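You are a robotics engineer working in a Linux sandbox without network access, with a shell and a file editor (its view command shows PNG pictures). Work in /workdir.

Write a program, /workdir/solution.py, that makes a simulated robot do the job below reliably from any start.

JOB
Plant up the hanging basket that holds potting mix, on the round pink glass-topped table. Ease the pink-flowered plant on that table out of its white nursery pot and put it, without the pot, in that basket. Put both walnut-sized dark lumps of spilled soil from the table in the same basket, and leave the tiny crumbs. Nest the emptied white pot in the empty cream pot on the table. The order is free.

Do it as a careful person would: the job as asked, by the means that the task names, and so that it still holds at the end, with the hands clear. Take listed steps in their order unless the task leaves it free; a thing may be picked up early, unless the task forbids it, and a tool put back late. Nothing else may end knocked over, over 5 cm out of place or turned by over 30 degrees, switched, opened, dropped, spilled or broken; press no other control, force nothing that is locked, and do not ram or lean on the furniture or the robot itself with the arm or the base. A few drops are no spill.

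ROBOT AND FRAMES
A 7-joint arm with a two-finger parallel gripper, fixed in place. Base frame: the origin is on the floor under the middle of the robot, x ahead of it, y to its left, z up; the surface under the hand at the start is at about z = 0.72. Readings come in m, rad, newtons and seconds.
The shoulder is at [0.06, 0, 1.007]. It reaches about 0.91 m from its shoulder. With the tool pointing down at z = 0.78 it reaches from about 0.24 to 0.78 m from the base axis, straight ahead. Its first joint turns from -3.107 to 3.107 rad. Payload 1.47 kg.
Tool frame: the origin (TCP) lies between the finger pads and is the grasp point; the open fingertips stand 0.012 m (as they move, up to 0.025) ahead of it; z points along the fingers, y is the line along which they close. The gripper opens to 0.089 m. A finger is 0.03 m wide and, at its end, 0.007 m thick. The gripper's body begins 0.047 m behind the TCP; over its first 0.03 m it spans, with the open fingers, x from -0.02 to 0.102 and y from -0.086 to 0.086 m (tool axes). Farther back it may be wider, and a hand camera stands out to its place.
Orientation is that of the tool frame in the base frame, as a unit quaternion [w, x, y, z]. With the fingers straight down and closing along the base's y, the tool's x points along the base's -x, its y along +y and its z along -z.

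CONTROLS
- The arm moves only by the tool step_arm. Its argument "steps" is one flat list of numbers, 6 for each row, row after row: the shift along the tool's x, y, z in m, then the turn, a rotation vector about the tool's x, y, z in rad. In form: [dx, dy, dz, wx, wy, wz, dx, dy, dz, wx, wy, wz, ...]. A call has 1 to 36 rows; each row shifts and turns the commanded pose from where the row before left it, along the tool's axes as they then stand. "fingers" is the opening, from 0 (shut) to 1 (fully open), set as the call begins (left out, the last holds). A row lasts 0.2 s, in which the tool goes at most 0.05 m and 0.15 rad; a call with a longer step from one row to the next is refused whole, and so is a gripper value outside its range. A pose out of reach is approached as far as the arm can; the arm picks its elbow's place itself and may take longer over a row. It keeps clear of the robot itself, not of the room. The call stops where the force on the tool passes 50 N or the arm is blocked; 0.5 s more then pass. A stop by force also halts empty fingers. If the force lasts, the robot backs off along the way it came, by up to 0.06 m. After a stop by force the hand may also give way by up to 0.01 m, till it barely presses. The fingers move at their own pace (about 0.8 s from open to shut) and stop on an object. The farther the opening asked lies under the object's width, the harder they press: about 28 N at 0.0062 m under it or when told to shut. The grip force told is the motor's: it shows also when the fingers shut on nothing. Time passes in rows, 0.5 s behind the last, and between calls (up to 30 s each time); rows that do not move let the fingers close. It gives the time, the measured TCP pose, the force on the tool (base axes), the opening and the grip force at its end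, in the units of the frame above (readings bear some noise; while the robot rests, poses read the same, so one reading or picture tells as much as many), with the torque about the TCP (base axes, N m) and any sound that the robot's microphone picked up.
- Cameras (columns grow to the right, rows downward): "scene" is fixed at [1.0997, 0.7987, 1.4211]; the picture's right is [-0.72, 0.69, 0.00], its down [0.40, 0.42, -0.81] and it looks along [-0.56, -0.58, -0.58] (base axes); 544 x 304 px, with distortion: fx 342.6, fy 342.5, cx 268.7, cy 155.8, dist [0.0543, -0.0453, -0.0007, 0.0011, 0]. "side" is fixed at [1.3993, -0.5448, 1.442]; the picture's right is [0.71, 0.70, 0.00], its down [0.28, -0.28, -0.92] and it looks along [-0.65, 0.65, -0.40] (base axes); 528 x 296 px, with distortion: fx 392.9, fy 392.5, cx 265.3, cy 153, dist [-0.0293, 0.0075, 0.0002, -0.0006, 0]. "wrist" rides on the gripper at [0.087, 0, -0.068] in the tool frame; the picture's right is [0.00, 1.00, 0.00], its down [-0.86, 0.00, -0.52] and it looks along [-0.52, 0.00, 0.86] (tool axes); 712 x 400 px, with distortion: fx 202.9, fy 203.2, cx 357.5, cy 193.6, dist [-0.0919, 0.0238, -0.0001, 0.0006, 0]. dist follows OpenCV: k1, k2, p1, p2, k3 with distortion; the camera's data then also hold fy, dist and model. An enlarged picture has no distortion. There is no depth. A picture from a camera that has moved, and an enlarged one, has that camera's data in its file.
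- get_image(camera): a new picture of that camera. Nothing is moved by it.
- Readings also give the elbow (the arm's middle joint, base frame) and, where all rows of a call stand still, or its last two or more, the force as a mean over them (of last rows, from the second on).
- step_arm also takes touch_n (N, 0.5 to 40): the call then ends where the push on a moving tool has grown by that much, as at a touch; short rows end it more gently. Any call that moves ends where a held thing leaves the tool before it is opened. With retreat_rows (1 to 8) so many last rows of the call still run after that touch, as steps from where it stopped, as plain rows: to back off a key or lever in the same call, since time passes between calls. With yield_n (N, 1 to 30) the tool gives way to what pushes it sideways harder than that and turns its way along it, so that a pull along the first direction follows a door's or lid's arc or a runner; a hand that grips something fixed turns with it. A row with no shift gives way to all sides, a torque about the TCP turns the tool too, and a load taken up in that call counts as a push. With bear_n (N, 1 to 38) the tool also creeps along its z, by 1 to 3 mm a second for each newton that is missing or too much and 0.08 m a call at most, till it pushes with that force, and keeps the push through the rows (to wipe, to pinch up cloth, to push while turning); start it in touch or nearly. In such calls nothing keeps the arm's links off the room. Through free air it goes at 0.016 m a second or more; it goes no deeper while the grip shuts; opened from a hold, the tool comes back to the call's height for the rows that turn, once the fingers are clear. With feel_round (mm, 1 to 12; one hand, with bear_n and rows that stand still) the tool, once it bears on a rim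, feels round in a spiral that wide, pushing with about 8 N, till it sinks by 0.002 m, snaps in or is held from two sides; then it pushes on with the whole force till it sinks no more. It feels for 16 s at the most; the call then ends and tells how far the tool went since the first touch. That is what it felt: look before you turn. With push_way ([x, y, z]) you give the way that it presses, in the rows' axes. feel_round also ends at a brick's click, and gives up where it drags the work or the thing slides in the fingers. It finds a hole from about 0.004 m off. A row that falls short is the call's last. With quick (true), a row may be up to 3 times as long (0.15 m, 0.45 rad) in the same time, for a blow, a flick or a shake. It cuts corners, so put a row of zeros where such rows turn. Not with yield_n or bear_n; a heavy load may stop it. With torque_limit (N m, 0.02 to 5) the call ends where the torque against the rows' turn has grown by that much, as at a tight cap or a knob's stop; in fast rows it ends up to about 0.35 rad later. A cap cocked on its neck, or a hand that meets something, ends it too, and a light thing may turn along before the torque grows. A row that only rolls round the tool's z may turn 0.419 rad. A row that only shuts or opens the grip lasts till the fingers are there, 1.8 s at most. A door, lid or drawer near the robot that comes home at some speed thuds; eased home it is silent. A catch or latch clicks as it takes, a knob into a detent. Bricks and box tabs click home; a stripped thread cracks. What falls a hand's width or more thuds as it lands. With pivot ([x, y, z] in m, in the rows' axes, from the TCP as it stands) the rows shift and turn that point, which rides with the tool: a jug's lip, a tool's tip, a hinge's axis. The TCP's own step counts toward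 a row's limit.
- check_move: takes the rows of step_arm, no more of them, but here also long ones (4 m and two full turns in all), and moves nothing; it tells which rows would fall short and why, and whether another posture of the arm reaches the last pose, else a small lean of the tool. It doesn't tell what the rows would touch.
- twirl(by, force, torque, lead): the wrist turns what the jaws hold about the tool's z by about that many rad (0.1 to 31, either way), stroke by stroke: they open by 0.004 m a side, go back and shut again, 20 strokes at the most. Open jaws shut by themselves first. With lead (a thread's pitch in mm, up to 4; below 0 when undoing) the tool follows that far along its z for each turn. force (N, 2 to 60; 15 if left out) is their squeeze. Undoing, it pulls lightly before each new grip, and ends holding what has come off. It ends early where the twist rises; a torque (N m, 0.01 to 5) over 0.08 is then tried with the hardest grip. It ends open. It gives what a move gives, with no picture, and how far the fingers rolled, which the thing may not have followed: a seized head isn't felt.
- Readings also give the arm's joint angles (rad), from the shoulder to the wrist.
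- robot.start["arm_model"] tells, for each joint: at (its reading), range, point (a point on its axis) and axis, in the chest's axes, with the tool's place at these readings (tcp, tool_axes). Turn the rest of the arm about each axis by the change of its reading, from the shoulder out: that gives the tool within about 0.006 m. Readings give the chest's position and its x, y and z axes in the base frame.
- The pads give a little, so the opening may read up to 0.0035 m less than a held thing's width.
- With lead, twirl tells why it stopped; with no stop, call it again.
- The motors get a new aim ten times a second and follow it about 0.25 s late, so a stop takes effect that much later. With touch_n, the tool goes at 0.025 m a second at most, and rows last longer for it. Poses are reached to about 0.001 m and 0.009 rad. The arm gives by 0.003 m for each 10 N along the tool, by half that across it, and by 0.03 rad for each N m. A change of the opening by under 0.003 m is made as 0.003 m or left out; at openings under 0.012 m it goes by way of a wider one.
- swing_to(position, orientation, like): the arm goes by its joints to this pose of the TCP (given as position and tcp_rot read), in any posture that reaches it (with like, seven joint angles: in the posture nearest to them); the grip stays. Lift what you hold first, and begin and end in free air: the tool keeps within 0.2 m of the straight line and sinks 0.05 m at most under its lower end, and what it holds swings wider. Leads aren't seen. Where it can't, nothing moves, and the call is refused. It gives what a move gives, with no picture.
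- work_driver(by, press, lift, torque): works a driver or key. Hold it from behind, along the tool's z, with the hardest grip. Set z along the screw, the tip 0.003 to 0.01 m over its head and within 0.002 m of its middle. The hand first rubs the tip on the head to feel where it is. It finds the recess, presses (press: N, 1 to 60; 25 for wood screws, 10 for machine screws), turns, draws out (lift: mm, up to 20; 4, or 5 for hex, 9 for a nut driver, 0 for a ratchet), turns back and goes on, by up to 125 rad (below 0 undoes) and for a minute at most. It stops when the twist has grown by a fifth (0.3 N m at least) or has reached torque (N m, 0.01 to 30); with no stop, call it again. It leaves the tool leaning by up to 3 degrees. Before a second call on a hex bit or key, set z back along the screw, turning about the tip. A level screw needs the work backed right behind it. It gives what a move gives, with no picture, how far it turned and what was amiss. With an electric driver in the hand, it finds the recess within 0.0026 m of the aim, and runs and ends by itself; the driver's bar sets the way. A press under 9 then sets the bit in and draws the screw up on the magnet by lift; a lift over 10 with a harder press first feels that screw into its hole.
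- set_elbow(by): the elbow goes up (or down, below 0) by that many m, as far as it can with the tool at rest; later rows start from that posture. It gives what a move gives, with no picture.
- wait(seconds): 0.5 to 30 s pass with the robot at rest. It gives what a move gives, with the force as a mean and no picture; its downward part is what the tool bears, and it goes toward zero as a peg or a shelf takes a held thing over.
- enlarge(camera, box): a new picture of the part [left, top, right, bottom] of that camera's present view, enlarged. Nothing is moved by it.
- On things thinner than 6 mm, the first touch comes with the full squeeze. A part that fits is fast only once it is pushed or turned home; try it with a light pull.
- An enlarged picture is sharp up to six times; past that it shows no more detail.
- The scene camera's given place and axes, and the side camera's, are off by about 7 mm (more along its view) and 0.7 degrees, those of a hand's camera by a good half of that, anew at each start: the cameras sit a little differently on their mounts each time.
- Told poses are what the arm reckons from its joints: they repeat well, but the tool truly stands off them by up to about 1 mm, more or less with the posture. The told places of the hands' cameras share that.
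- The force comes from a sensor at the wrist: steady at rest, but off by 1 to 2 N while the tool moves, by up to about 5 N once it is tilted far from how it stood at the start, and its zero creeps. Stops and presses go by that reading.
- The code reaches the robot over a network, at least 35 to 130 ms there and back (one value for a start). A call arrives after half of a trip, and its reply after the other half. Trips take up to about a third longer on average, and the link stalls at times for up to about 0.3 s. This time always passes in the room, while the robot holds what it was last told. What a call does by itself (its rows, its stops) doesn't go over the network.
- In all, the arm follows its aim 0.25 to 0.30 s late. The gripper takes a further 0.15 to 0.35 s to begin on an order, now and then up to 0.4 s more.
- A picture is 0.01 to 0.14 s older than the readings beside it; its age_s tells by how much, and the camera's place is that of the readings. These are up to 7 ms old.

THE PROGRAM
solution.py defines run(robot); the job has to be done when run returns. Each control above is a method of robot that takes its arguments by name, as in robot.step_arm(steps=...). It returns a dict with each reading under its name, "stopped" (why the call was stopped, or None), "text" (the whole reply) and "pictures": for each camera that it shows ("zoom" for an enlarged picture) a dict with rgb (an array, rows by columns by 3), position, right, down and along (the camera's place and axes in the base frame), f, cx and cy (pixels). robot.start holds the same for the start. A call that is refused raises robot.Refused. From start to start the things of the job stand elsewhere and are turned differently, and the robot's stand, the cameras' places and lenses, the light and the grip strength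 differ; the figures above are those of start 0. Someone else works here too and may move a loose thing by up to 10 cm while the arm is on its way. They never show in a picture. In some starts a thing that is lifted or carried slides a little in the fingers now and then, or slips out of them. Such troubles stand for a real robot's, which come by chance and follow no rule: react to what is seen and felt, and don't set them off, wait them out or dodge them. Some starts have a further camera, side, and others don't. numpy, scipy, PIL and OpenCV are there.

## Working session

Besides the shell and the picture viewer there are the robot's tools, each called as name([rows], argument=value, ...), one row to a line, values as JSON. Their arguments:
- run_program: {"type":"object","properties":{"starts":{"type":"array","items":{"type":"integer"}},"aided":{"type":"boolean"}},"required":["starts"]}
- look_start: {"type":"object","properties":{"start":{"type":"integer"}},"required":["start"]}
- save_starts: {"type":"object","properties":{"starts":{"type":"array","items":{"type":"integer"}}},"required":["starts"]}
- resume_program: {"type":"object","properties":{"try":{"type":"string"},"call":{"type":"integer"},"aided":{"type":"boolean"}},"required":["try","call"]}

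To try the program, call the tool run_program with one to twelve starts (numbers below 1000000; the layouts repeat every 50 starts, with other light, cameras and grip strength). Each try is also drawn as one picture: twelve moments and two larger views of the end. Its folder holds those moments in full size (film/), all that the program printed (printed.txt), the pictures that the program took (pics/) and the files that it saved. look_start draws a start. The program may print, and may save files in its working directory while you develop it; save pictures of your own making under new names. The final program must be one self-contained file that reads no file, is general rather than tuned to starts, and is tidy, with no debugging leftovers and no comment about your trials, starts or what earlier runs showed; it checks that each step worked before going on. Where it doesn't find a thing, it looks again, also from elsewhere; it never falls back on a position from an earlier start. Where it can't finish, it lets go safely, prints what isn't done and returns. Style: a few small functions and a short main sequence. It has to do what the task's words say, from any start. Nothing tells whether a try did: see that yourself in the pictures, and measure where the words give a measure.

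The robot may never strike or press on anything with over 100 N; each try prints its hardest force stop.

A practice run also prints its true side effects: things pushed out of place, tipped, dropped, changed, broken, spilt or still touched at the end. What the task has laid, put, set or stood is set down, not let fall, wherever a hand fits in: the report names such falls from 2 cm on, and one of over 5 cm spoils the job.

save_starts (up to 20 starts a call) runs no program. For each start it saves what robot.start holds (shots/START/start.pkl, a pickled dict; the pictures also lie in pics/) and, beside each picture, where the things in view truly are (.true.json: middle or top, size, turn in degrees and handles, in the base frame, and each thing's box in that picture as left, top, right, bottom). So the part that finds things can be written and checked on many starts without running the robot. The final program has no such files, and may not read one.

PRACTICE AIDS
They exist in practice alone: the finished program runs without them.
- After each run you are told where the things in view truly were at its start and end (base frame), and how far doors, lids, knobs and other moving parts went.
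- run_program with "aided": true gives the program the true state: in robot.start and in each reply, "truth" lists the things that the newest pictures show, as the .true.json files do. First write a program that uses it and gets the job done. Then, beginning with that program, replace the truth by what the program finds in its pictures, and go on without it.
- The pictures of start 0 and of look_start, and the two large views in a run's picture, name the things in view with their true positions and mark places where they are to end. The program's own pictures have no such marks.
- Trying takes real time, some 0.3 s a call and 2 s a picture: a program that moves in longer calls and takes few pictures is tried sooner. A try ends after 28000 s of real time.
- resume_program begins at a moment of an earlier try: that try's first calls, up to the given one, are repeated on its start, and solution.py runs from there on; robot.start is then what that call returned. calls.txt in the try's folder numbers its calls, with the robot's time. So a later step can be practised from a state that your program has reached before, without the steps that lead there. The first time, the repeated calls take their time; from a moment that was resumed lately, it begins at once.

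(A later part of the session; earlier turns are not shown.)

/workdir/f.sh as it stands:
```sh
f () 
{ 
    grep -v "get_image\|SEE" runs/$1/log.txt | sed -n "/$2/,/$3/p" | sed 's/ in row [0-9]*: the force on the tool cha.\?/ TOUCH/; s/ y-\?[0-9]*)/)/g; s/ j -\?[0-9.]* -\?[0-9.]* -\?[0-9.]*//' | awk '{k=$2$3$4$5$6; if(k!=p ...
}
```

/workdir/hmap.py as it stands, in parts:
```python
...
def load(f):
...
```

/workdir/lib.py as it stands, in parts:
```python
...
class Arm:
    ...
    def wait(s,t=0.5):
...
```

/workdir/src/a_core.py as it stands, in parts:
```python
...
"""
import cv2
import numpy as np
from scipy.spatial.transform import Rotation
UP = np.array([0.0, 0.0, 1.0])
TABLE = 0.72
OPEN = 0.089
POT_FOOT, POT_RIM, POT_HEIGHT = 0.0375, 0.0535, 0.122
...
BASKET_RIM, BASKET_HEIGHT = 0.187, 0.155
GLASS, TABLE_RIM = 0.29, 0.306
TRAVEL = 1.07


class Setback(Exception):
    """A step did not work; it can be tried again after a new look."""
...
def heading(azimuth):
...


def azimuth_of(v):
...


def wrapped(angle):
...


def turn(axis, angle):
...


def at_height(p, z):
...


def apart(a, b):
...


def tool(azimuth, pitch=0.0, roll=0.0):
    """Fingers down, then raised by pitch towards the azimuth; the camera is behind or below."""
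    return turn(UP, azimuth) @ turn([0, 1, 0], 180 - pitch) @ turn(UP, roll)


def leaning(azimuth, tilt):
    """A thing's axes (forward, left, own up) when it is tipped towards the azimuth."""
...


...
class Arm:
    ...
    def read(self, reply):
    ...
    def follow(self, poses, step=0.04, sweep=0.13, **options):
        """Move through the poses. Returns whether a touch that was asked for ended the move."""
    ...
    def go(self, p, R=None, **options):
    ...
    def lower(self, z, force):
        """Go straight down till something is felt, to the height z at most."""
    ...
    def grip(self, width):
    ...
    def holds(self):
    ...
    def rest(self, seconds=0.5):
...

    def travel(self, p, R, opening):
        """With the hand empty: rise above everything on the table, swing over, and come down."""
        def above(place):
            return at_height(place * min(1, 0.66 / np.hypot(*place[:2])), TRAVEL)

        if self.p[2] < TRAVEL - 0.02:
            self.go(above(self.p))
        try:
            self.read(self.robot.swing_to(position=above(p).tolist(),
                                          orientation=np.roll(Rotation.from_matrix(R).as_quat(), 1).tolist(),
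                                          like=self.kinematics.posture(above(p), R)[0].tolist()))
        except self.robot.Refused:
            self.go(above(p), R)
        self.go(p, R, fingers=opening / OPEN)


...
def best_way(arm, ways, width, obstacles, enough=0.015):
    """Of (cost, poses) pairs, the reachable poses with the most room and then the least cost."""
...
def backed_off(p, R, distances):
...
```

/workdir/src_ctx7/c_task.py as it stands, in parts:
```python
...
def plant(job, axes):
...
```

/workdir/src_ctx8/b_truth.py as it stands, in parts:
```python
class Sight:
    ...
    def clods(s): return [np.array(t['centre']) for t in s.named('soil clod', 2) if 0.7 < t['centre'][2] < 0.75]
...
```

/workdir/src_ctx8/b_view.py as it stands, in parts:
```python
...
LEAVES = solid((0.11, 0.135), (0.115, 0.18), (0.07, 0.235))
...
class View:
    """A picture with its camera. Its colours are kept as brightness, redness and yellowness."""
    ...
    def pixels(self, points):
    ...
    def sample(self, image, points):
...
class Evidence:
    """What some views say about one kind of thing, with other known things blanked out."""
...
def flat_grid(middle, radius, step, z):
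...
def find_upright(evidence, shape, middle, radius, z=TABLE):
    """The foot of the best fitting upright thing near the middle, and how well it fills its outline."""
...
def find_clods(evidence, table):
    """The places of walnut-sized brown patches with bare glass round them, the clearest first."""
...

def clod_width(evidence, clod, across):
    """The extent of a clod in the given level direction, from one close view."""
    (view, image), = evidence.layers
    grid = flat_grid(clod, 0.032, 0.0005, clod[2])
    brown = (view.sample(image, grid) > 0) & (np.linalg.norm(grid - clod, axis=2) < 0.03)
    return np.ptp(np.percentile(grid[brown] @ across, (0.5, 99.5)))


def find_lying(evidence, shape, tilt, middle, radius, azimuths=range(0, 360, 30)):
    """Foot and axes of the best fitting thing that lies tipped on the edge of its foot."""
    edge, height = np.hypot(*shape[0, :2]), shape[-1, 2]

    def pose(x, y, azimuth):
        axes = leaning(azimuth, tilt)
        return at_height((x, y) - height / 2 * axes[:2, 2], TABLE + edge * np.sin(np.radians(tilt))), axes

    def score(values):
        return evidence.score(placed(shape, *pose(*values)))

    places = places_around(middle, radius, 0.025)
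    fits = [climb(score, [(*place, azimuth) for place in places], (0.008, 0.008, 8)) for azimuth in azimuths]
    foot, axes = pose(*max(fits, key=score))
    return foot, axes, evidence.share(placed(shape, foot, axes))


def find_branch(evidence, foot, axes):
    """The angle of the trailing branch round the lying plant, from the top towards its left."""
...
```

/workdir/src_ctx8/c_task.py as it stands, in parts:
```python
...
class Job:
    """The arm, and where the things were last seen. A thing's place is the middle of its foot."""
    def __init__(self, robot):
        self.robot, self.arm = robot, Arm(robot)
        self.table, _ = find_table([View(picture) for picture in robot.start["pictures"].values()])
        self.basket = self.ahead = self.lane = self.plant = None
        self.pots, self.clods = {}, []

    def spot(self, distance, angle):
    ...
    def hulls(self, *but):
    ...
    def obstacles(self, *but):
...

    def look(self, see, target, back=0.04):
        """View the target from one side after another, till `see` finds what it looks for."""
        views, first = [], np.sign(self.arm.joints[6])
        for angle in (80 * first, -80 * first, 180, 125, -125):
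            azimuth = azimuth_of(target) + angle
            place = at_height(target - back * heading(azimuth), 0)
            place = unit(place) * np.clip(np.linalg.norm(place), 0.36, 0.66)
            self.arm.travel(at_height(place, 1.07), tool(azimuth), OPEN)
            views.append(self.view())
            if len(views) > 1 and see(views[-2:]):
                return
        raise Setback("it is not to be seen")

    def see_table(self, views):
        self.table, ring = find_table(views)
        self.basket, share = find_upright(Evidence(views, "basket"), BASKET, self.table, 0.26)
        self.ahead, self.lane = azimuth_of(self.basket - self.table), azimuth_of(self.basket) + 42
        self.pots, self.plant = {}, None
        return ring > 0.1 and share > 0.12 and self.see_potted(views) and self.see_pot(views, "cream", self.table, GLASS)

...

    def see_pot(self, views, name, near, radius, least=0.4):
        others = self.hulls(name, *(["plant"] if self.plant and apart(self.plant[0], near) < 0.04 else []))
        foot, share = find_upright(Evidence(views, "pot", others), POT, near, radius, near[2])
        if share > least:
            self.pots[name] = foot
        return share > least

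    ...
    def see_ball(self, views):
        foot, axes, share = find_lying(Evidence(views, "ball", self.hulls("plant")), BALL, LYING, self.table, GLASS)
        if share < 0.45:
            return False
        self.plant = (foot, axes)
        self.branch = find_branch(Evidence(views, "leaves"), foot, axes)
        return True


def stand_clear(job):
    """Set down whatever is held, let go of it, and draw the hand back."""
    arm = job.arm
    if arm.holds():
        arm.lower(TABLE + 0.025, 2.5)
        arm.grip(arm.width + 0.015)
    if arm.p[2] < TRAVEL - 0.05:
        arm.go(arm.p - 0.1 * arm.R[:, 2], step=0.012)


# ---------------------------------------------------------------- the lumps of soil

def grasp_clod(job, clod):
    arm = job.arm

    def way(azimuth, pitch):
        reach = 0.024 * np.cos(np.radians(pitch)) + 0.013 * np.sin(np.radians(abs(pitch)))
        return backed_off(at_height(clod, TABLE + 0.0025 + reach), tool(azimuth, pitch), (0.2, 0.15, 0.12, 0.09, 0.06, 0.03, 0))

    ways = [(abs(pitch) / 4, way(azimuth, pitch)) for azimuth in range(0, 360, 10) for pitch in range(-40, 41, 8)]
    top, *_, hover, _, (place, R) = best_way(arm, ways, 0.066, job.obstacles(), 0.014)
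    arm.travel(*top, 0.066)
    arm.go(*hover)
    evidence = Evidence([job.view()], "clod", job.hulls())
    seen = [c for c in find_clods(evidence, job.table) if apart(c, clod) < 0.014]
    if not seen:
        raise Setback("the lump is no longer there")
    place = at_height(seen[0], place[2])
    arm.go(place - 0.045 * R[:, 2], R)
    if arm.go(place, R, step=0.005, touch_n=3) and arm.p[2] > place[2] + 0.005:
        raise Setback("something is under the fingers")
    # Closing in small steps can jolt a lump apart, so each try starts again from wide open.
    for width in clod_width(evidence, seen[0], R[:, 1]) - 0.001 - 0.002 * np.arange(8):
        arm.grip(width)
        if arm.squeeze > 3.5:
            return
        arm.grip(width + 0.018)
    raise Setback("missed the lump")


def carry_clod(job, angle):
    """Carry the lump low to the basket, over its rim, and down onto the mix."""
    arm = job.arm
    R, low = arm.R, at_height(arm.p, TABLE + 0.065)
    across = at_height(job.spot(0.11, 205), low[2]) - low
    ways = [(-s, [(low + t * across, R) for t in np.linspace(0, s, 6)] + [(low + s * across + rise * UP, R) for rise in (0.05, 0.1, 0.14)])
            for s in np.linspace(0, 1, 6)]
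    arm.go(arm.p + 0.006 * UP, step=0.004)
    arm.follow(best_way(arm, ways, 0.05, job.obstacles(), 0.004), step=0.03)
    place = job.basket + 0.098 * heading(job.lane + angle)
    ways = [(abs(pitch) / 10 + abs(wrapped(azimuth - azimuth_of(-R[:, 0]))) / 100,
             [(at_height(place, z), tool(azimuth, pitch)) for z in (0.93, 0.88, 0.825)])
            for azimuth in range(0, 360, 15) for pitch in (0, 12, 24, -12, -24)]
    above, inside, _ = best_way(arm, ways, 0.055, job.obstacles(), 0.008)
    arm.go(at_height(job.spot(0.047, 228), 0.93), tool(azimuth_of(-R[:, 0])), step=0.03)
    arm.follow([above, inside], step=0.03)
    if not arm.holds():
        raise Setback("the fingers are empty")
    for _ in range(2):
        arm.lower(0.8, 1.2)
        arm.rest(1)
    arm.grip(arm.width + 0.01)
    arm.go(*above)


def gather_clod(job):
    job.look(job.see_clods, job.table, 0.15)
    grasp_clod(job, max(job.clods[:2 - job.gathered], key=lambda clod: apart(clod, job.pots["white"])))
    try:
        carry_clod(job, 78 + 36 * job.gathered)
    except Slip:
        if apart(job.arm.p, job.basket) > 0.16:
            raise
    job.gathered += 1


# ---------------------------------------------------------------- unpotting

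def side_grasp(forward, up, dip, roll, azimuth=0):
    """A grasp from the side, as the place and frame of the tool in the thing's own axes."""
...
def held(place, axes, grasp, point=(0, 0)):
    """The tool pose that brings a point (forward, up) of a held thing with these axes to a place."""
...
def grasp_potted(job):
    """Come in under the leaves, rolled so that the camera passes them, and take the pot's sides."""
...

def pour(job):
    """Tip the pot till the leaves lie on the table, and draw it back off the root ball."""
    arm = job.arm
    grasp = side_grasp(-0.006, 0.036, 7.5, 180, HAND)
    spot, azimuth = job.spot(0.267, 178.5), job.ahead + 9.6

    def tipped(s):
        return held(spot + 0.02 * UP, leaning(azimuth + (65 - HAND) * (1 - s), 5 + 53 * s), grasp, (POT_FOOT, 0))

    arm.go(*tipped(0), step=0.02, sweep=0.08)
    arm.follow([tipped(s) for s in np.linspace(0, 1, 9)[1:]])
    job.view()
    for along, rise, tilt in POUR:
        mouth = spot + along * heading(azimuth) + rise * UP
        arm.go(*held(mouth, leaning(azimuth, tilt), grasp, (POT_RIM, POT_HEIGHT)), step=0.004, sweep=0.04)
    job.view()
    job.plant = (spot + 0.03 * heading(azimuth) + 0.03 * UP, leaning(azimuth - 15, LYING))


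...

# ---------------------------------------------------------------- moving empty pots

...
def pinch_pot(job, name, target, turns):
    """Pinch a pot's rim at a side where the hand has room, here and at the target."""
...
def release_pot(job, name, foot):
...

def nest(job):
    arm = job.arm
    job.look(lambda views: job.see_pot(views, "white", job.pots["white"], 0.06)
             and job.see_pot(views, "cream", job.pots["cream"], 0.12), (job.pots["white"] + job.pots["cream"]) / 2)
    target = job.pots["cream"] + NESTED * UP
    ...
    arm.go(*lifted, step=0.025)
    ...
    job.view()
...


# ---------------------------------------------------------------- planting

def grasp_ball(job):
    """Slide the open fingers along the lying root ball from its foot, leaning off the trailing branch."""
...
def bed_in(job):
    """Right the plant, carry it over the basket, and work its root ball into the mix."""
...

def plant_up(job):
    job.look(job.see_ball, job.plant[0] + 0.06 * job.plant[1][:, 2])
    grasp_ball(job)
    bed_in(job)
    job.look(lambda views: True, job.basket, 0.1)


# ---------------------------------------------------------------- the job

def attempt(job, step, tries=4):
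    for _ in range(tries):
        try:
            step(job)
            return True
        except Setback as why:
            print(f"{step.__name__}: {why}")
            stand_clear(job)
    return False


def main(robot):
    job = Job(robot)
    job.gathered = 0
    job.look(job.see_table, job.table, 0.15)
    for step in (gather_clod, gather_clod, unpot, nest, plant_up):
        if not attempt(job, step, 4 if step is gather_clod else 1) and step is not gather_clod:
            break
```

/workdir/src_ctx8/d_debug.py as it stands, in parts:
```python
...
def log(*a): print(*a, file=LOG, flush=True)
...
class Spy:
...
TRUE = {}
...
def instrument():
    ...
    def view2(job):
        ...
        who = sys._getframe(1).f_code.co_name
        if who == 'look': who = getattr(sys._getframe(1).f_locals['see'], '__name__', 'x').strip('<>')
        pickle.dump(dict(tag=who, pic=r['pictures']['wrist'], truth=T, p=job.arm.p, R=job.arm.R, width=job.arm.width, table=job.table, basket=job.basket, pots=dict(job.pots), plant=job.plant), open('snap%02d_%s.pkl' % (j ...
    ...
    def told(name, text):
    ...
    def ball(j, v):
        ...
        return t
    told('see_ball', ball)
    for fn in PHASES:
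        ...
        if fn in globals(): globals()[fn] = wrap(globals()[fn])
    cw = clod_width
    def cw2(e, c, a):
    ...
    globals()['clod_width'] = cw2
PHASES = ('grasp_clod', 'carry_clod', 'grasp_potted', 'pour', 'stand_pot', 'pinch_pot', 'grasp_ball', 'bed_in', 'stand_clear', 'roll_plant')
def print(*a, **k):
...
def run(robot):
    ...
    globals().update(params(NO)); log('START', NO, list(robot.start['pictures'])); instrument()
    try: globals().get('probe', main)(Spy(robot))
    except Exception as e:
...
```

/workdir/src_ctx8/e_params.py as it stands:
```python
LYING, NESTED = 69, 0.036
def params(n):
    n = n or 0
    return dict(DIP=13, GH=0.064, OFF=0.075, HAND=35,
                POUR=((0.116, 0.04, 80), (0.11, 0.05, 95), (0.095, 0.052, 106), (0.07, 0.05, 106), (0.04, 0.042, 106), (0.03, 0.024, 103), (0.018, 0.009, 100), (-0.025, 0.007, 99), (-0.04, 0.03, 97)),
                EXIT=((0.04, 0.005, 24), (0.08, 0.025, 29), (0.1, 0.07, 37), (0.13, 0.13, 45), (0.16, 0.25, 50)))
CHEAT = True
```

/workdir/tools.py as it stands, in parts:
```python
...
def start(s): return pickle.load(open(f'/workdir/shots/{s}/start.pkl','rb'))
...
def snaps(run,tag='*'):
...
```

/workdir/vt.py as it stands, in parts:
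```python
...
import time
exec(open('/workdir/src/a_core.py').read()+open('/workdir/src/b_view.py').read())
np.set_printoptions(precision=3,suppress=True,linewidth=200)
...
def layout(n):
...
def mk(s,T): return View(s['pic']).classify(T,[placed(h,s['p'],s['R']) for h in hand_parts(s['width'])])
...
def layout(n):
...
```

resume_program(try="085_start13", call=23)

```text
start 13: the program ran to its end; ended at 28 s after 1 calls; force stops 0; side effects: soil clod broken; picture: runs/088_start13/film.png
truly, at the start (base frame, m): planted hanging basket middle [0.643, 0.415, 0.798], turned -35.0 degrees; soil clod middle [0.399, 0.051, 0.736], turned -26.0 degrees; soil clod middle [0.546, 0.043, 0.732], turned -53.0 degrees; pink calibrachoa nursery pot middle [0.378, 0.193, 0.781], turned -165.0 degrees; spare nursery pot middle [0.672, 0.092, 0.781], turned -45.0 degrees; pink calibrachoa shoots middle [0.383, 0.132, 0.896], turned to 0.1 degrees (shut 0.0, open -50.0); pink calibrachoa shoots middle [0.438, 0.189, 0.904], turned to 0.1 degrees (shut 0.0, open -50.0); pink calibrachoa shoots middle [0.376, 0.256, 0.901], turned to 0.2 degrees (shut 0.0, open -50.0); pink calibrachoa shoots middle [0.307, 0.202, 0.874], turned to 0.2 degrees (shut 0.0, open -50.0); plant label middle [0.382, 0.409, 0.89], turned 51.0 degrees; plant food jar lid middle [0.36, 0.428, 0.88], turned -39.0 degrees
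truly, at the end (base frame, m): planted hanging basket middle [0.643, 0.415, 0.798], turned -35.0 degrees; soil clod middle [0.399, 0.051, 0.736], turned -26.0 degrees; soil clod middle [0.549, 0.049, 0.732], turned -51.0 degrees; pink calibrachoa nursery pot middle [0.378, 0.193, 0.781], turned -165.0 degrees; spare nursery pot middle [0.672, 0.092, 0.781], turned -45.0 degrees; pink calibrachoa shoots middle [0.383, 0.132, 0.896], turned to 0.1 degrees (shut 0.0, open -50.0); pink calibrachoa shoots middle [0.438, 0.189, 0.904], turned to 0.1 degrees (shut 0.0, open -50.0); pink calibrachoa shoots middle [0.376, 0.256, 0.901], turned to 0.2 degrees (shut 0.0, open -50.0); pink calibrachoa shoots middle [0.307, 0.202, 0.874], turned to 0.2 degrees (shut 0.0, open -50.0); basket hanger cord middle [0.462, 0.427, 0.723]; plant food jar middle [0.36, 0.428, 0.803], turned -39.0 degrees; plant label middle [0.382, 0.409, 0.89], turned 51.0 degrees; plant food jar lid middle [0.36, 0.428, 0.88], turned -39.0 degrees
truly, parts that move: pink calibrachoa shoots turns from 0 (shut) to -50 (open) degrees: 0.1 at the start, 0.1 to 0.1 on the way, 0.1 at the end; pink calibrachoa shoots turns from 0 (shut) to -50 (open) degrees: 0.1 at the start, 0.1 to 0.1 on the way, 0.1 at the end; pink calibrachoa shoots turns from 0 (shut) to -50 (open) degrees: 0.2 at the start, 0.2 to 0.2 on the way, 0.2 at the end; pink calibrachoa shoots turns from 0 (shut) to -50 (open) degrees: 0.2 at the start, 0.2 to 0.2 on the way, 0.2 at the end
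```

```bash
cd /workdir; sed -n '/^14 /,/^23 /p' runs/085_start13/log.txt | cut -c1-120; sed -n '17,24p' runs/085_start13/calls.txt
cat > src/p7.py <<'E'
def probe(robot):
    arm = Arm(robot); rng = np.random.default_rng(3); asked = 34.0; out = []
    def S(r): arm.read(r); return '%s%.1f/%.0f' % ('L' if r['stopped'] else '', arm.width * 1000, arm.squeeze)
    for k in range(60):
        W0 = rng.uniform(55, 89); arm.grip(W0 / 1000)
        arm.go(at_height(arm.p, robot.start['position'][2]))
        t0 = robot.last['time_s']; r = robot.step_arm(steps=[0.0003 * (-1) ** k, 0, 0, 0, 0, 0], fingers=asked / 1000 / OPEN)
        a = S(r); b = S(robot.wait(seconds=0.5)); c = S(robot.wait(seconds=0.5))
        log('SEQ W%.0f a%.1f t%.2f' % (W0, asked, r['time_s'] - t0), a, b, c)
        if arm.squeeze < 4.5: asked -= 1.0
E
./b.sh a_core.py b_view.py c_task.py e_params.py d_debug.py p7.py
```

```text
17 18.3 s get_image
18 18.4 s enlarge
19 19.2 s step_arm
20 21.8 s step_arm
21 23.7 s step_arm
22 24.8 s wait
23 25.9 s step_arm
24 27.5 s step_arm
```

resume_program(try="085_start13", call=20)

```text
start 13: the program ran to its end; ended at 385 s after 300 calls; force stops 0; side effects: soil clod is still touched; picture: runs/089_start13/film.png
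truly, at the start (base frame, m): planted hanging basket middle [0.643, 0.415, 0.798], turned -35.0 degrees; soil clod middle [0.399, 0.051, 0.736], turned -26.0 degrees; soil clod middle [0.546, 0.043, 0.732], turned -53.0 degrees; pink calibrachoa nursery pot middle [0.378, 0.193, 0.781], turned -165.0 degrees; spare nursery pot middle [0.672, 0.092, 0.781], turned -45.0 degrees; pink calibrachoa shoots middle [0.383, 0.132, 0.896], turned to 0.1 degrees (shut 0.0, open -50.0); pink calibrachoa shoots middle [0.438, 0.189, 0.904], turned to 0.1 degrees (shut 0.0, open -50.0); pink calibrachoa shoots middle [0.376, 0.256, 0.901], turned to 0.2 degrees (shut 0.0, open -50.0); pink calibrachoa shoots middle [0.307, 0.202, 0.874], turned to 0.2 degrees (shut 0.0, open -50.0); plant label middle [0.382, 0.409, 0.89], turned 51.0 degrees; plant food jar lid middle [0.36, 0.428, 0.88], turned -39.0 degrees
truly, at the end (base frame, m): planted hanging basket middle [0.643, 0.415, 0.798], turned -35.0 degrees; soil clod middle [0.399, 0.051, 0.736], turned -26.0 degrees; soil clod middle [0.546, 0.052, 0.732], turned -63.0 degrees; pink calibrachoa nursery pot middle [0.378, 0.193, 0.781], turned -165.0 degrees; spare nursery pot middle [0.672, 0.092, 0.781], turned -45.0 degrees; pink calibrachoa shoots middle [0.383, 0.132, 0.896], turned to 0.1 degrees (shut 0.0, open -50.0); pink calibrachoa shoots middle [0.438, 0.189, 0.904], turned to 0.1 degrees (shut 0.0, open -50.0); pink calibrachoa shoots middle [0.376, 0.256, 0.901], turned to 0.2 degrees (shut 0.0, open -50.0); pink calibrachoa shoots middle [0.307, 0.202, 0.874], turned to 0.2 degrees (shut 0.0, open -50.0); basket hanger cord middle [0.462, 0.427, 0.723]; plant food jar middle [0.36, 0.428, 0.803], turned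 -39.0 degrees; plant label middle [0.382, 0.409, 0.89], turned 51.0 degrees; plant food jar lid middle [0.36, 0.428, 0.88], turned -39.0 degrees
truly, parts that move: pink calibrachoa shoots turns from 0 (shut) to -50 (open) degrees: 0.1 at the start, 0.1 to 0.1 on the way, 0.1 at the end; pink calibrachoa shoots turns from 0 (shut) to -50 (open) degrees: 0.1 at the start, 0.1 to 0.1 on the way, 0.1 at the end; pink calibrachoa shoots turns from 0 (shut) to -50 (open) degrees: 0.2 at the start, 0.2 to 0.2 on the way, 0.2 at the end; pink calibrachoa shoots turns from 0 (shut) to -50 (open) degrees: 0.2 at the start, 0.2 to 0.2 on the way, 0.2 at the end
```

```bash
cd /workdir; grep -h "^SEQ" runs/089_start13/log.txt | cut -c5- | sed 's/ t[0-9.]*//' | sort -s -k2,2r -k1,1 | paste - - - | column -t | cut -c1-170; grep -h "^SEQ" runs/089_start13/log.txt | head -4
```

```text
SEQ W58 a34.0 t1.70 36.9/7 36.9/6 36.9/7
SEQ W63 a34.0 t1.90 36.9/7 36.9/7 36.9/6
SEQ W82 a34.0 t2.30 36.9/7 36.9/6 36.9/6
SEQ W75 a34.0 t1.60 36.5/8 36.5/8 36.5/8bash: column: command not found
```

```bash
cd /workdir; grep -h "^SEQ" runs/089_start13/log.txt | cut -c5- | sed 's/a34.0 //' | paste -d'|' - - -  | cut -c1-170
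```

```text
W58 t1.70 36.9/7 36.9/6 36.9/7|W63 t1.90 36.9/7 36.9/7 36.9/6|W82 t2.30 36.9/7 36.9/6 36.9/6
W75 t1.60 36.5/8 36.5/8 36.5/8|W58 t2.10 36.9/6 36.9/6 36.9/6|W70 t1.90 36.9/7 36.9/8 36.9/8
W71 t1.90 36.9/7 36.9/7 36.9/7|W60 t2.00 36.9/7 36.9/7 36.9/7|W80 t1.60 36.9/7 36.5/7 36.5/7
W59 t1.30 36.9/6 36.9/6 36.9/6|W68 t1.90 36.5/8 36.5/9 36.5/8|W73 t1.30 36.9/6 36.9/6 36.9/6
W70 t1.90 36.5/7 36.5/7 36.5/7|W75 t1.80 36.5/7 36.5/7 36.5/7|W80 t1.50 36.9/7 36.9/8 36.9/8
W88 t1.80 36.5/8 36.5/8 36.5/8|W65 t1.10 36.5/7 36.5/7 36.5/8|W77 t1.30 36.5/8 36.5/8 36.5/8
W79 t1.60 36.5/7 36.5/7 36.5/7|W65 t1.60 36.5/7 36.5/7 36.5/7|W55 t2.20 36.9/6 36.9/6 36.9/6
W88 t2.10 36.5/7 36.5/8 36.5/8|W65 t2.00 36.5/6 36.5/7 36.5/6|W66 t1.40 36.9/5 36.9/5 36.9/6
W85 t2.50 36.5/8 36.5/8 36.5/8|W75 t2.30 36.5/6 36.5/6 36.5/6|W71 t2.70 36.5/6 36.5/6 36.5/6
W81 t1.60 36.5/6 36.5/6 36.5/5|W56 t1.40 36.5/6 36.5/6 36.5/6|W79 t1.50 36.5/7 36.5/7 36.5/7
W68 t1.50 36.5/6 36.5/7 36.5/6|W58 t2.00 36.1/7 36.1/8 36.1/8|W77 t1.90 36.5/5 36.5/5 36.5/6
W87 t2.40 36.1/6 36.1/7 36.1/6|W62 t1.90 36.5/6 36.5/6 36.5/6|W76 t1.50 36.1/8 36.5/6 36.5/6
W65 t1.60 36.5/7 36.5/6 36.5/6|W80 t1.40 36.5/6 36.5/6 36.5/5|W80 t1.40 36.5/5 36.5/4 36.5/4
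W62 a33.0 t2.40 35.7/8 35.7/8 35.7/8|W83 a33.0 t2.30 36.1/6 36.1/6 36.1/7|W77 a33.0 t1.40 35.7/9 35.7/9 35.7/9
W78 a33.0 t1.60 35.7/7 35.7/7 35.7/7|W83 a33.0 t1.50 35.7/7 35.7/7 35.7/7|W70 a33.0 t1.80 35.7/7 35.7/7 35.7/7
W81 a33.0 t1.60 35.7/7 35.7/7 35.7/7|W85 a33.0 t2.30 35.3/6 35.3/6 35.3/6|W58 a33.0 t1.40 35.3/5 35.3/6 35.7/5
W84 a33.0 t1.40 35.3/7 35.3/7 35.3/7|W68 a33.0 t1.80 35.3/6 35.3/6 35.3/5|W71 a33.0 t2.20 35.3/6 35.3/6 35.3/6
W60 a33.0 t1.50 35.3/8 35.3/8 35.3/7|W79 a33.0 t1.60 35.3/6 35.3/6 35.3/6|W65 a33.0 t1.40 35.3/7 35.3/7 35.3/7
W85 a33.0 t1.60 35.3/6 35.3/6 35.3/6|W64 a33.0 t1.90 35.3/7 35.3/6 35.3/6|W74 a33.0 t1.40 35.3/7 35.3/6 35.3/6
W69 a33.0 t2.10 35.3/6 35.3/7 35.3/6|W76 a33.0 t1.40 35.3/4 35.3/4 35.3/4|W62 a33.0 t1.60 35.0/6 35.0/6 35.0/6
```

```bash
cd /workdir
cat > cw2.py <<'E'
from vt import *
def shape(v,c,H=0.019):
    grid=flat_grid(c,0.05,0.001,TABLE+0.015); d=np.linalg.norm(grid-at_height(c,TABLE+0.015),axis=2)
    y=v.sample(v.colours[2],grid)
    inner,outer=np.median(y[d<0.012]),np.median(y[(d>0.036)&(d<0.046)])
    m=((y>outer+0.45*(inner-outer))&(d<0.036)).astype(np.uint8)
    nn,lab=cv2.connectedComponents(m); k=np.bincount(lab[(d<0.012)&(m>0)]).argmax()
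    pts=np.argwhere(lab==k)[:,::-1]; hull=cv2.fillConvexPoly(np.zeros_like(m),cv2.convexHull(pts),1)>0
    P=grid[hull][:,:2]; mid=P.mean(0); S=np.cov(P.T)
    slope=(mid-v.origin[:2])/(v.origin[2]-TABLE-0.015)
    return S-np.outer(slope,slope)*H**2/4,np.linalg.norm(slope)
for run in ('082_start8','082_start9','085_start10','085_start11','085_start12','085_start13'):
    sn=snaps(run,'see_table')[:2]+(snaps(run,'see_clods')[:2]); L=layout(int(run.split('start')[1]))
    for t in [t for t in sn[0]['truth'] if t['name']=='soil clod']:
        out=''; Ss=[]
        for s in sn:
            v=mk(s,L['T']); S,sl=shape(v,np.array(t['centre'])); e,V=np.linalg.eigh(S); Ss.append(S)
            out+=' | %.0f %.0f a%3.0f s%.1f'%(*(4000*np.sqrt(np.abs(e))),wrapped(2*(azimuth_of(V[:,1])-t['yaw']-12))/2,sl)
        e,V=np.linalg.eigh(Ss[0]+Ss[1])
        print(run[-7:],int(t['size'][0]*1000),out,' => r%.2f a%.0f'%(np.sqrt(e[1]/e[0]),wrapped(2*(azimuth_of(V[:,1])-t['yaw']-12))/2))
E
python3 cw2.py
```

```text
_start8 49  | 43 49 a-15 s0.8 | 45 49 a  3 s0.3 | 44 49 a -4 s0.3 | 44 46 a  3 s0.8  => r1.11 a-8
_start8 41  | 57 71 a 46 s1.1 | 38 44 a -2 s0.2 | 40 46 a -2 s0.2 | 34 64 a -0 s1.1  => r1.18 a39
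_start9 49  | 45 61 a 11 s1.1 | 49 51 a-29 s0.3 | 48 54 a -8 s0.4 | 56 57 a 83 s1.1  => r1.19 a7
_start9 41  | 38 49 a-32 s0.9 | 40 41 a-25 s0.3 | 37 43 a-23 s0.3 | 44 49 a 60 s0.9  => r1.16 a-31
start10 49  | 50 74 a-70 s1.0 | 42 51 a -5 s0.5  => r1.22 a-62
start10 41  | 38 41 a  4 s0.8 | 39 41 a 13 s0.4  => r1.06 a8
start11 49  | 42 58 a 89 s1.0 | 44 50 a-22 s0.3  => r1.14 a-83
start11 41  | 45 58 a 36 s0.8 | 37 42 a -0 s0.4  => r1.20 a29
start12 49  | 45 65 a -1 s1.0 | 45 49 a-26 s0.4  => r1.26 a-5
start12 41  | 31 67 a 11 s1.1 | 37 42 a-10 s0.2  => r1.60 a9
start13 49  | 51 73 a 36 s1.0 | 48 55 a-17 s0.5  => r1.21 a28
start13 41  | 37 55 a 24 s1.1 | 38 42 a-16 s0.2  => r1.25 a19
```

```bash
cd /workdir; . f.sh; f 082_start9 "PHASE grasp_potted" "PHASE pinch_pot" 45 | cut -c1-100; f 082_start9 "PHASE pinch_pot" "PHASE grasp_ball" 22 | cut -c1-90
```

```text
PHASE grasp_potted
91 (498 121 1049) F0,-0,0 w0.0/19 
92 (473 151 788) F-0,1,0 w0.0/20 
93 (473 150 788) F-0,1,0 w0.0/20 
95 (428 209 757) F-0,1,-0 w0.0/20 
98 (428 209 757) F-0,1,-0 w89.0/0 
99 (400 237 759) F0,1,-0 w89.0/0 
100 (373 268 757) F-1,1,1 w89.0/0  pl(369 274 780 t6) cl41(564 466 817 t41) pot(370 273 784 t4)
101 (374 269 757) F-0,0,7 w87.0/27 
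102 (374 268 777) F-0,1,-4 w86.7/28  pl(368 275 799 t5) pot(369 273 803 t4)
PHASE pour
103 (392 85 779) F-0,1,-4 w87.0/28  pl(387 92 802 t5) pot(388 90 806 t4)
104 (391 128 795) F-0,1,-4 w89.0/28  pl(398 150 801 t57) pot(399 152 806 t57)
107 (397 141 803) F-0,1,-3 w89.0/28  pl(404 163 800 t80) pot(406 167 804 t80) sh[-24]
108 (400 148 835) F0,0,-3 w84.8/22  pl(408 175 826 t94) pot(408 173 828 t94) sh[-29]
109 (400 147 852) F-0,-0,-2 w83.5/15  pl(419 198 830 t100) pot(407 171 840 t104) sh[-12]
110 (390 124 849) F0,0,-2 w83.2/15  pl(417 192 823 t97) cl41(565 465 816 t44) pot(397 147 836 t104) 
111 (376 97 842) F-0,0,-2 w83.5/15  pl(412 186 811 t90) pot(383 120 829 t104) sh[-11]
112 (371 85 820) F0,0,-2 w83.2/14  pl(408 176 797 t82) cl49(565 508 799 t37) pot(378 109 809 t102)
113 (364 70 802) F0,1,1 w83.2/14  pl(401 193 770 t69) pot(369 95 789 t111)
114 (346 30 799) F0,0,1 w83.2/15  pot(352 55 787 t104)
115 (339 13 818) F0,0,-0 w83.2/14  pot(346 39 808 t101)
116 (339 13 818) F0,0,-0 w83.2/15 
PHASE stand_pot
118 (469 -3 818) F-0,1,-1 w82.6/13  pot(474 24 830 t61)
119 (544 86 781) F0,1,-1 w82.6/13  pot(542 94 810 t10)
120 (544 86 781) F0,1,-0 w82.6/12 
122 (544 87 758) F-0,1,-0 w82.6/13 TOUCH pot(543 92 787 t4)
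123 (544 88 758) F-0,1,-0 w89.0/0  pot(542 93 781 t0)
124 (545 80 750) F-0,1,-0 w89.0/0 
125 (560 0 749) F-0,1,-0 w89.0/0 
126 (566 -30 958) F0,1,-0 w89.0/0 
127 (566 -30 1070) F-1,1,-0 w89.0/0 
128 (594 165 1071) F0,0,0 w89.0/0 
129 (593 165 1071) F-0,0,0 w89.0/0 
131 (610 87 1070) F-0,0,-0 w89.0/0 
132 (610 88 1070) F-0,0,0 w89.0/0 
PHASE pinch_pot
PHASE pinch_pot
134 (496 70 1040) F0,0,0 w32.3/0 
135 (497 70 980) F0,0,0 w32.3/0 
136 (496 70 865) F0,0,-0 w32.3/0 
137 (496 70 865) F0,0,0 w32.3/0 
139 (501 68 865) F0,0,0 w32.3/0 
140 (501 67 839) F-0,0,0 w32.3/0 
141 (501 67 839) F0,0,0 w12.5/0 
142 (501 67 839) F0,0,0 w6.1/27 
143 (500 68 980) F0,1,0 w5.8/26  pot(543 94 923 t1)
144 (629 141 986) F-0,0,0 w5.8/27  pot(672 166 929 t1)
145 (629 140 986) F0,0,0 w5.8/27 
147 (629 141 915) F0,0,0 w5.8/27  pot(672 166 858 t1)
148 (630 141 875) F-0,0,1 w5.8/27 TOUCHpot(673 166 818 t1) cr(673 166 781 t0)
149 (629 140 875) F0,0,0 w19.8/0 
150 (618 134 974) F-0,-0,0 w19.8/0 
151 (618 134 974) F0,0,0 w19.8/0 
153 (618 134 1070) F-0,0,0 w19.8/0 
154 (442 154 1070) F0,0,0 w88.3/0 
155 (443 154 1070) F-0,0,0 w88.3/0 
157 (410 227 1070) F0,0,0 w88.3/0 
158 (410 226 1070) F0,0,0 w88.3/0 
```

```bash
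cd /workdir; python3 - <<'E'
s=open('src/b_view.py').read()
old=s[s.index('def clod_width('):s.index('def find_lying(')]
new='''def clod_spread(view, clod):
    """The second moments of a lump's outline, from an enlarged view from above."""
    grid = flat_grid(clod, 0.05, 0.0007, clod[2])
    distance, yellow = np.linalg.norm(grid - clod, axis=2), view.sample(view.colours[2], grid)
    edge = (np.median(yellow[distance < 0.012]) + np.median(yellow[np.abs(distance - 0.04) < 0.005])) / 2
    brown = cv2.morphologyEx(((yellow > edge) & (distance < 0.033)).astype(np.uint8), cv2.MORPH_OPEN, np.ones((4, 4)))
    if brown.sum() < 200:
        raise Setback("the lump is no longer there")
    filled = cv2.fillConvexPoly(brown, cv2.convexHull(cv2.findNonZero(brown)), 1)
    return np.cov(grid[filled > 0][:, :2].T)


'''
open('src/b_view.py','w').write(s.replace(old,new))

s=open('src/a_core.py').read()
s=s.replace('''GLASS, TABLE_RIM = 0.29, 0.306
''','''GLASS, TABLE_RIM = 0.29, 0.306
CLOD_WIDTH = 0.0376
''')
s=s.replace('''        def above(place):
            return at_height(place * min(1, 0.66 / np.hypot(*place[:2])), TRAVEL)

        if self.p[2] < TRAVEL - 0.02:''','''        if self.p[2] < TRAVEL - 0.02:''')
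s=s.replace('''def tool(azimuth,''','''def above(place):
    """The nearest point to a place that the arm reaches with ease at the height of travel."""
    radius = np.hypot(place[0], place[1])
    return at_height(np.asarray(place) * np.clip(radius, 0.34, 0.66) / radius, TRAVEL)


def tool(azimuth,''')
open('src/a_core.py','w').write(s)

s=open('src/c_task.py').read()
def sub(a,b,new):
    global s
    i=s.index(a); j=s.index(b,i) if b else len(s); s=s[:i]+new+s[j:]
s=s.replace('''        self.basket = self.ahead = self.lane = self.plant = None
        self.pots, self.clods = {}, []
''','''        self.basket = self.ahead = self.lane = self.plant = self.branch = self.cream_home = None
        self.pots, self.clods, self.gathered = {}, [], 0
''')
sub('    def look(self','    def see_table','''    def close_view(self, view, place):
        column, row = np.clip(view.pixels(place), 36, np.array(view.size[::-1]) - 37).astype(int).tolist()
        reply = self.robot.enlarge(camera="wrist", box=[column - 36, row - 36, column + 36, row + 36])
        return View(reply["pictures"]["zoom"])

    def look(self, see, target, back=0.04, sides=5):
        """View the target from one side after another; tells whether `see` found what it looks for."""
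        views, first = [], np.copysign(80, self.arm.joints[6])
        for angle in (first, -first, 180, 125, -125)[:sides]:
            azimuth = azimuth_of(target) + angle
            self.arm.travel(above(target - back * heading(azimuth)), tool(azimuth), OPEN)
            views.append(self.view())
            if len(views) > 1 and see(views[-2:]):
                return True
        return False

    def find(self, see, target, back=0.04):
        if not self.look(see, target, back):
            raise Setback("it is not to be seen from any side")

''')
s=s.replace('least=0.4):','least=0.25):').replace('if share < 0.45:','if share < 0.35:')
s=s.replace('''        self.branch = find_branch(Evidence(views, "leaves"), foot, axes)
        return True
''','''        self.branch = find_branch(Evidence(views, "leaves"), foot, axes)
        return True

    def see_pots(self, views):
        return all(self.see_pot(views, name, self.pots[name], 0.12) for name in ("white", "cream"))

    def see_planted(self, views):
        foot, share = find_upright(Evidence(views, "leaves"), LEAVES, self.basket, 0.25, TABLE + 0.06)
        return share > 0.2 and apart(foot, self.basket) < BASKET_RIM
''')
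sub('def stand_clear','def carry_clod','''def stand_clear(job):
    """Set down whatever is held, let go of it, and draw the hand back."""
    arm = job.arm
    if arm.holds():
        with suppress(Setback):
            arm.lower(TABLE + 0.025, 2.5)
        arm.grip(arm.width + 0.015)
    if arm.p[2] < TRAVEL - 0.05:
        with suppress(Setback):
            arm.go(arm.p - 0.14 * arm.R[:, 2], step=0.012)


def survey(job):
    job.find(job.see_table, job.table, 0.15)
    return True


# ---------------------------------------------------------------- the lumps of soil

def find_again(job, view, clod, within):
    seen = [c for c in find_clods(Evidence([view], "clod", job.hulls()), job.table) if apart(c, clod) < within]
    if not seen:
        raise Setback("the lump is no longer there")
    return seen[0]


def measure_clod(job, clod):
    """A lump's place, and a function that gives its width in a level direction."""
    azimuth = azimuth_of(clod) + np.copysign(80, job.arm.joints[6])
    camera = clod + 0.03 * heading(azimuth_of(clod - job.pots["white"]))
    job.arm.travel(above(camera + 0.087 * heading(azimuth)), tool(azimuth), OPEN)
    view = job.view()
    clod = find_again(job, view, clod, 0.025)
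    spread = clod_spread(job.close_view(view, clod), clod)
    spread /= np.linalg.eigvalsh(spread)[0]
    return clod, lambda across: CLOD_WIDTH * min(np.sqrt(across[:2] @ spread @ across[:2]), 1.22)


def grasp_clod(job, clod):
    """Take a lump across its narrow way, where it does not turn in the fingers."""
    arm = job.arm
    clod, width = measure_clod(job, clod)

    def way(azimuth, pitch):
        reach = 0.024 * np.cos(np.radians(pitch)) + 0.013 * np.sin(np.radians(abs(pitch)))
        poses = backed_off(at_height(clod, TABLE + 0.003 + reach), tool(azimuth, pitch), (0.2, 0.15, 0.12, 0.09, 0.06, 0.03, 0))
        return abs(pitch) / 6 + 2000 * width(heading(azimuth + 90)), poses

    ways = [way(azimuth, pitch) for azimuth in range(0, 360, 10) for pitch in range(-40, 41, 8)]
    top, *_, hover, _, (place, R) = best_way(arm, ways, 0.06, job.obstacles(), 0.01)
    arm.travel(*top, 0.062)
    arm.go(*hover)
    place = at_height(find_again(job, job.view(), clod, 0.014), place[2])
    arm.go(place - 0.045 * R[:, 2], R)
    if arm.go(place, R, step=0.005, touch_n=3) and arm.p[2] > place[2] + 0.005:
        raise Setback("something is under the fingers")
    # Fingers that barely touch can jolt a lump apart, so each try closes firmly from wide open.
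    for opening in width(R[:, 1]) - 0.0036 - 0.0025 * np.arange(5):
        arm.grip(opening)
        if arm.width - opening > 0.0013 and arm.squeeze > 2.5:
            return
        arm.grip(opening + 0.018)
    raise Setback("missed the lump")


''')
sub('def gather_clod','# ---------------------------------------------------------------- unpotting','''def gather_clod(job):
    if not job.look(job.see_clods, job.table, 0.15, 5 if job.gathered < 2 else 2):
        return job.gathered >= 2
    grasp_clod(job, max(job.clods[:max(1, 2 - job.gathered)], key=lambda clod: apart(clod, job.pots["white"])))
    try:
        carry_clod(job, 78 + 36 * (job.gathered % 2))
    except Slip:
        if apart(job.arm.p, job.basket) > 0.16:
            raise
    job.gathered += 1
    return False


''')
sub('def pour(job)','# ---------------------------------------------------------------- moving','''def pour(job, steeper):
    """Tip the pot till the leaves lie on the table, and draw it back off the root ball."""
    arm = job.arm
    grasp = side_grasp(-0.006, 0.036, 7.5, 180, HAND)
    spot, azimuth = job.spot(0.267, 178.5), job.ahead + 9.6

    def tipped(s):
        return held(spot + 0.02 * UP, leaning(azimuth + (65 - HAND) * (1 - s), 5 + 53 * s), grasp, (POT_FOOT, 0))

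    arm.go(*tipped(0), step=0.02, sweep=0.08)
    arm.follow([tipped(s) for s in np.linspace(0, 1, 9)[1:]])
    for along, rise, tilt in POUR:
        mouth = spot + along * heading(azimuth) + rise * UP
        arm.go(*held(mouth, leaning(azimuth, tilt + steeper), grasp, (POT_RIM, POT_HEIGHT)), step=0.004, sweep=0.04)


def right_pot(job):
    """Bring the pot upright, just over a free place beside the plant."""
    grasp = side_grasp(-0.008, 0.04, 8, 180)
    spot, azimuth = job.spot(*STAND), job.ahead + 44.6
    job.arm.go(*held(spot + 0.15 * heading(azimuth + 135) + 0.07 * UP,
                     leaning(azimuth - 25, 55) @ turn(UP, 0.7 * HAND), grasp))
    job.arm.follow([held(spot - 0.03 * heading(azimuth) + 0.03 * UP, leaning(azimuth, 4), grasp),
                    held(spot + 0.02 * UP, leaning(azimuth, 4), grasp)])


def stand_pot(job):
    arm, azimuth = job.arm, job.ahead + 44.6
    arm.lower(arm.p[2] - 0.035, 2)
    arm.grip(OPEN)
    start, R, u = arm.p, tool(azimuth, 72, 180), heading(azimuth)
    job.pots["white"] = job.spot(*STAND)
    arm.go(start - 0.008 * u - 0.008 * UP, R, step=0.004)
    arm.go(start - 0.09 * u - 0.008 * UP, R, step=0.008)
    arm.go(start - 0.12 * u + 0.2 * UP, tool(azimuth, 30, 180))


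def unpot(job):
    job.find(job.see_potted, job.table, 0.15)
    grasp_potted(job)
    full = job.arm.load()
    for steeper in (0, 6, 12):
        pour(job, steeper)
        right_pot(job)
        if full - job.arm.load() > 1.7:
            job.plant = (job.spot(0.237, 177) + 0.03 * UP, leaning(job.ahead, LYING))
            stand_pot(job)
            return True
    stand_pot(job)
    return False


''')
sub('def nest(job)','# ---------------------------------------------------------------- planting','''def shift_pot(job, name, target):
    """Move a pot, or two nested ones, just over the table without turning it."""
    arm = job.arm
    _, (home, R), _ = pinch_pot(job, name, target, (0,))
    arm.follow([(arm.p + 0.006 * UP, R), (home + 0.006 * UP, R)], step=0.012)
    arm.lower(home[2] - 0.008, 2)
    release_pot(job, name, target)


def make_room(job):
    """Move the cream pot aside if it stands where the plant is to be tipped out."""
    cream = job.pots["cream"]
    job.find(lambda views: job.see_pot(views, "cream", cream, 0.2), cream)
    cream = job.pots["cream"]
    if apart(cream, job.spot(*STAND)) > 0.125 and apart(cream, job.spot(0.1, 180)) > 0.17:
        return True
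    if job.cream_home is None:
        job.cream_home = cream
    shift_pot(job, "cream", job.spot(0.22, 251))
    return False


def put_back(job):
    if job.cream_home is None:
        return True
    job.find(lambda views: job.see_pot(views, "white", job.pots["white"], 0.12), job.pots["white"])
    if apart(job.pots["white"], job.cream_home) < 0.02:
        return True
    shift_pot(job, "white", job.cream_home + NESTED * UP)
    return False


def nest(job):
    arm = job.arm
    job.find(job.see_pots, (job.pots["white"] + job.pots["cream"]) / 2)
    target = job.pots["cream"] + NESTED * UP
    lifted, home, over = pinch_pot(job, "white", target, (0, 30, -30, 60, -60))
    arm.go(*lifted, step=0.025)
    arm.go(*over, step=0.025, sweep=0.1)
    job.view()
    arm.go(home[0] + 0.04 * UP, home[1], step=0.015, touch_n=3)
    arm.lower(home[0][2] - 0.025, 3)
    release_pot(job, "white", target)
    del job.pots["cream"]
    return True


''')
sub('def plant_up',None,'''def plant_up(job):
    job.find(job.see_ball, job.plant[0] + 0.06 * job.plant[1][:, 2])
    grasp_ball(job)
    bed_in(job)
    return job.look(job.see_planted, job.basket, 0.1)


# ---------------------------------------------------------------- the job

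def persist(job, step, tries):
    """Run a step till it reports that it is done."""
    for _ in range(tries):
        try:
            if step(job):
                return True
        except Setback as why:
            print(f"{step.__name__}: {why}")
            stand_clear(job)
    return False


def main(robot):
    job = Job(robot)
    for step, tries in ((survey, 2), (gather_clod, 9), (make_room, 3), (unpot, 2), (nest, 2), (plant_up, 2), (put_back, 3)):
        if not persist(job, step, tries):
            print("not done:", step.__name__)
            break
''')
open('src/c_task.py','w').write(s)
s=open('src/a_core.py').read()
s=s.replace('import cv2\n','from contextlib import suppress\n\nimport cv2\n')
s=s.replace('''    def travel(self''','''    def load(self):
        self.rest()
        return -self.force[2]

    def travel(self''')
open('src/a_core.py','w').write(s)
s=open('src/e_params.py').read().replace('CHEAT = True','CHEAT = False\nSTAND = (0.247, 214.8)')
open('src/e_params.py','w').write(s)
s=open('src/d_debug.py').read()
i=s.index('    cw = clod_width'); j=s.index("PHASES = (")
s=s[:i]+'''    cw = clod_spread
    def cw2(v, c):
        S = cw(v, c); e, V = np.linalg.eigh(S); t = min(TRUE.get('soil clod', [dict(centre=c, yaw=0, size=[0], tilt=0)]), key=lambda t: apart(t['centre'], c))
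        pickle.dump(dict(zoom=SPY.last['pictures']['zoom'], clod=c, truth=t), open('zoom%03d.pkl' % SPY.n, 'wb'))
        log('SEE cl%.0f %.0fx%.0f a%.0f' % (t['size'][0] * 1000, *(4000 * np.sqrt(e)), wrapped(2 * (azimuth_of(V[:, 1]) - t['yaw'] - 12)) / 2)); return S
    globals()['clod_spread'] = cw2
    grip = Arm.grip
    def grip2(arm, w):
        grip(arm, w); who = sys._getframe(1).f_code.co_name
        if who in ('grasp_clod', 'grasp_ball') and (arm.squeeze > 0.7 or SPY.last['stopped']): log('SEE g%.1f:%.1f/%.0f%s' % (w * 1000, arm.width * 1000, arm.squeeze, 'L' if SPY.last['stopped'] else ''))
    Arm.grip = grip2
'''+s[j:]
s=s.replace("    try: globals().get('probe', main)(Spy(robot))","    global SPY; SPY = Spy(robot)\n    try: globals().get('probe', main)(SPY)")
s=s.replace("if who == 'look': who","if who == 'look': who")
s=s.replace("    told('see_ball', ball)","    told('see_ball', ball); told('see_planted', lambda j, v: '')")
s=s.replace("'pinch_pot', 'grasp_ball'","'right_pot', 'pinch_pot', 'grasp_ball'")
open('src/d_debug.py','w').write(s)
E
./b.sh a_core.py b_view.py c_task.py e_params.py d_debug.py; sed -n '/def grasp_potted/,/^def pour/p' solution.py | tail -8
```

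```text
    arm.go(*pose(-0.01, 0, 12), step=0.0012)
    arm.grip(0.078)
    if not arm.holds():
        raise Setback("missed the pot")
    arm.go(arm.p + 0.02 * UP, step=0.01)


def pour(job, steeper):
```

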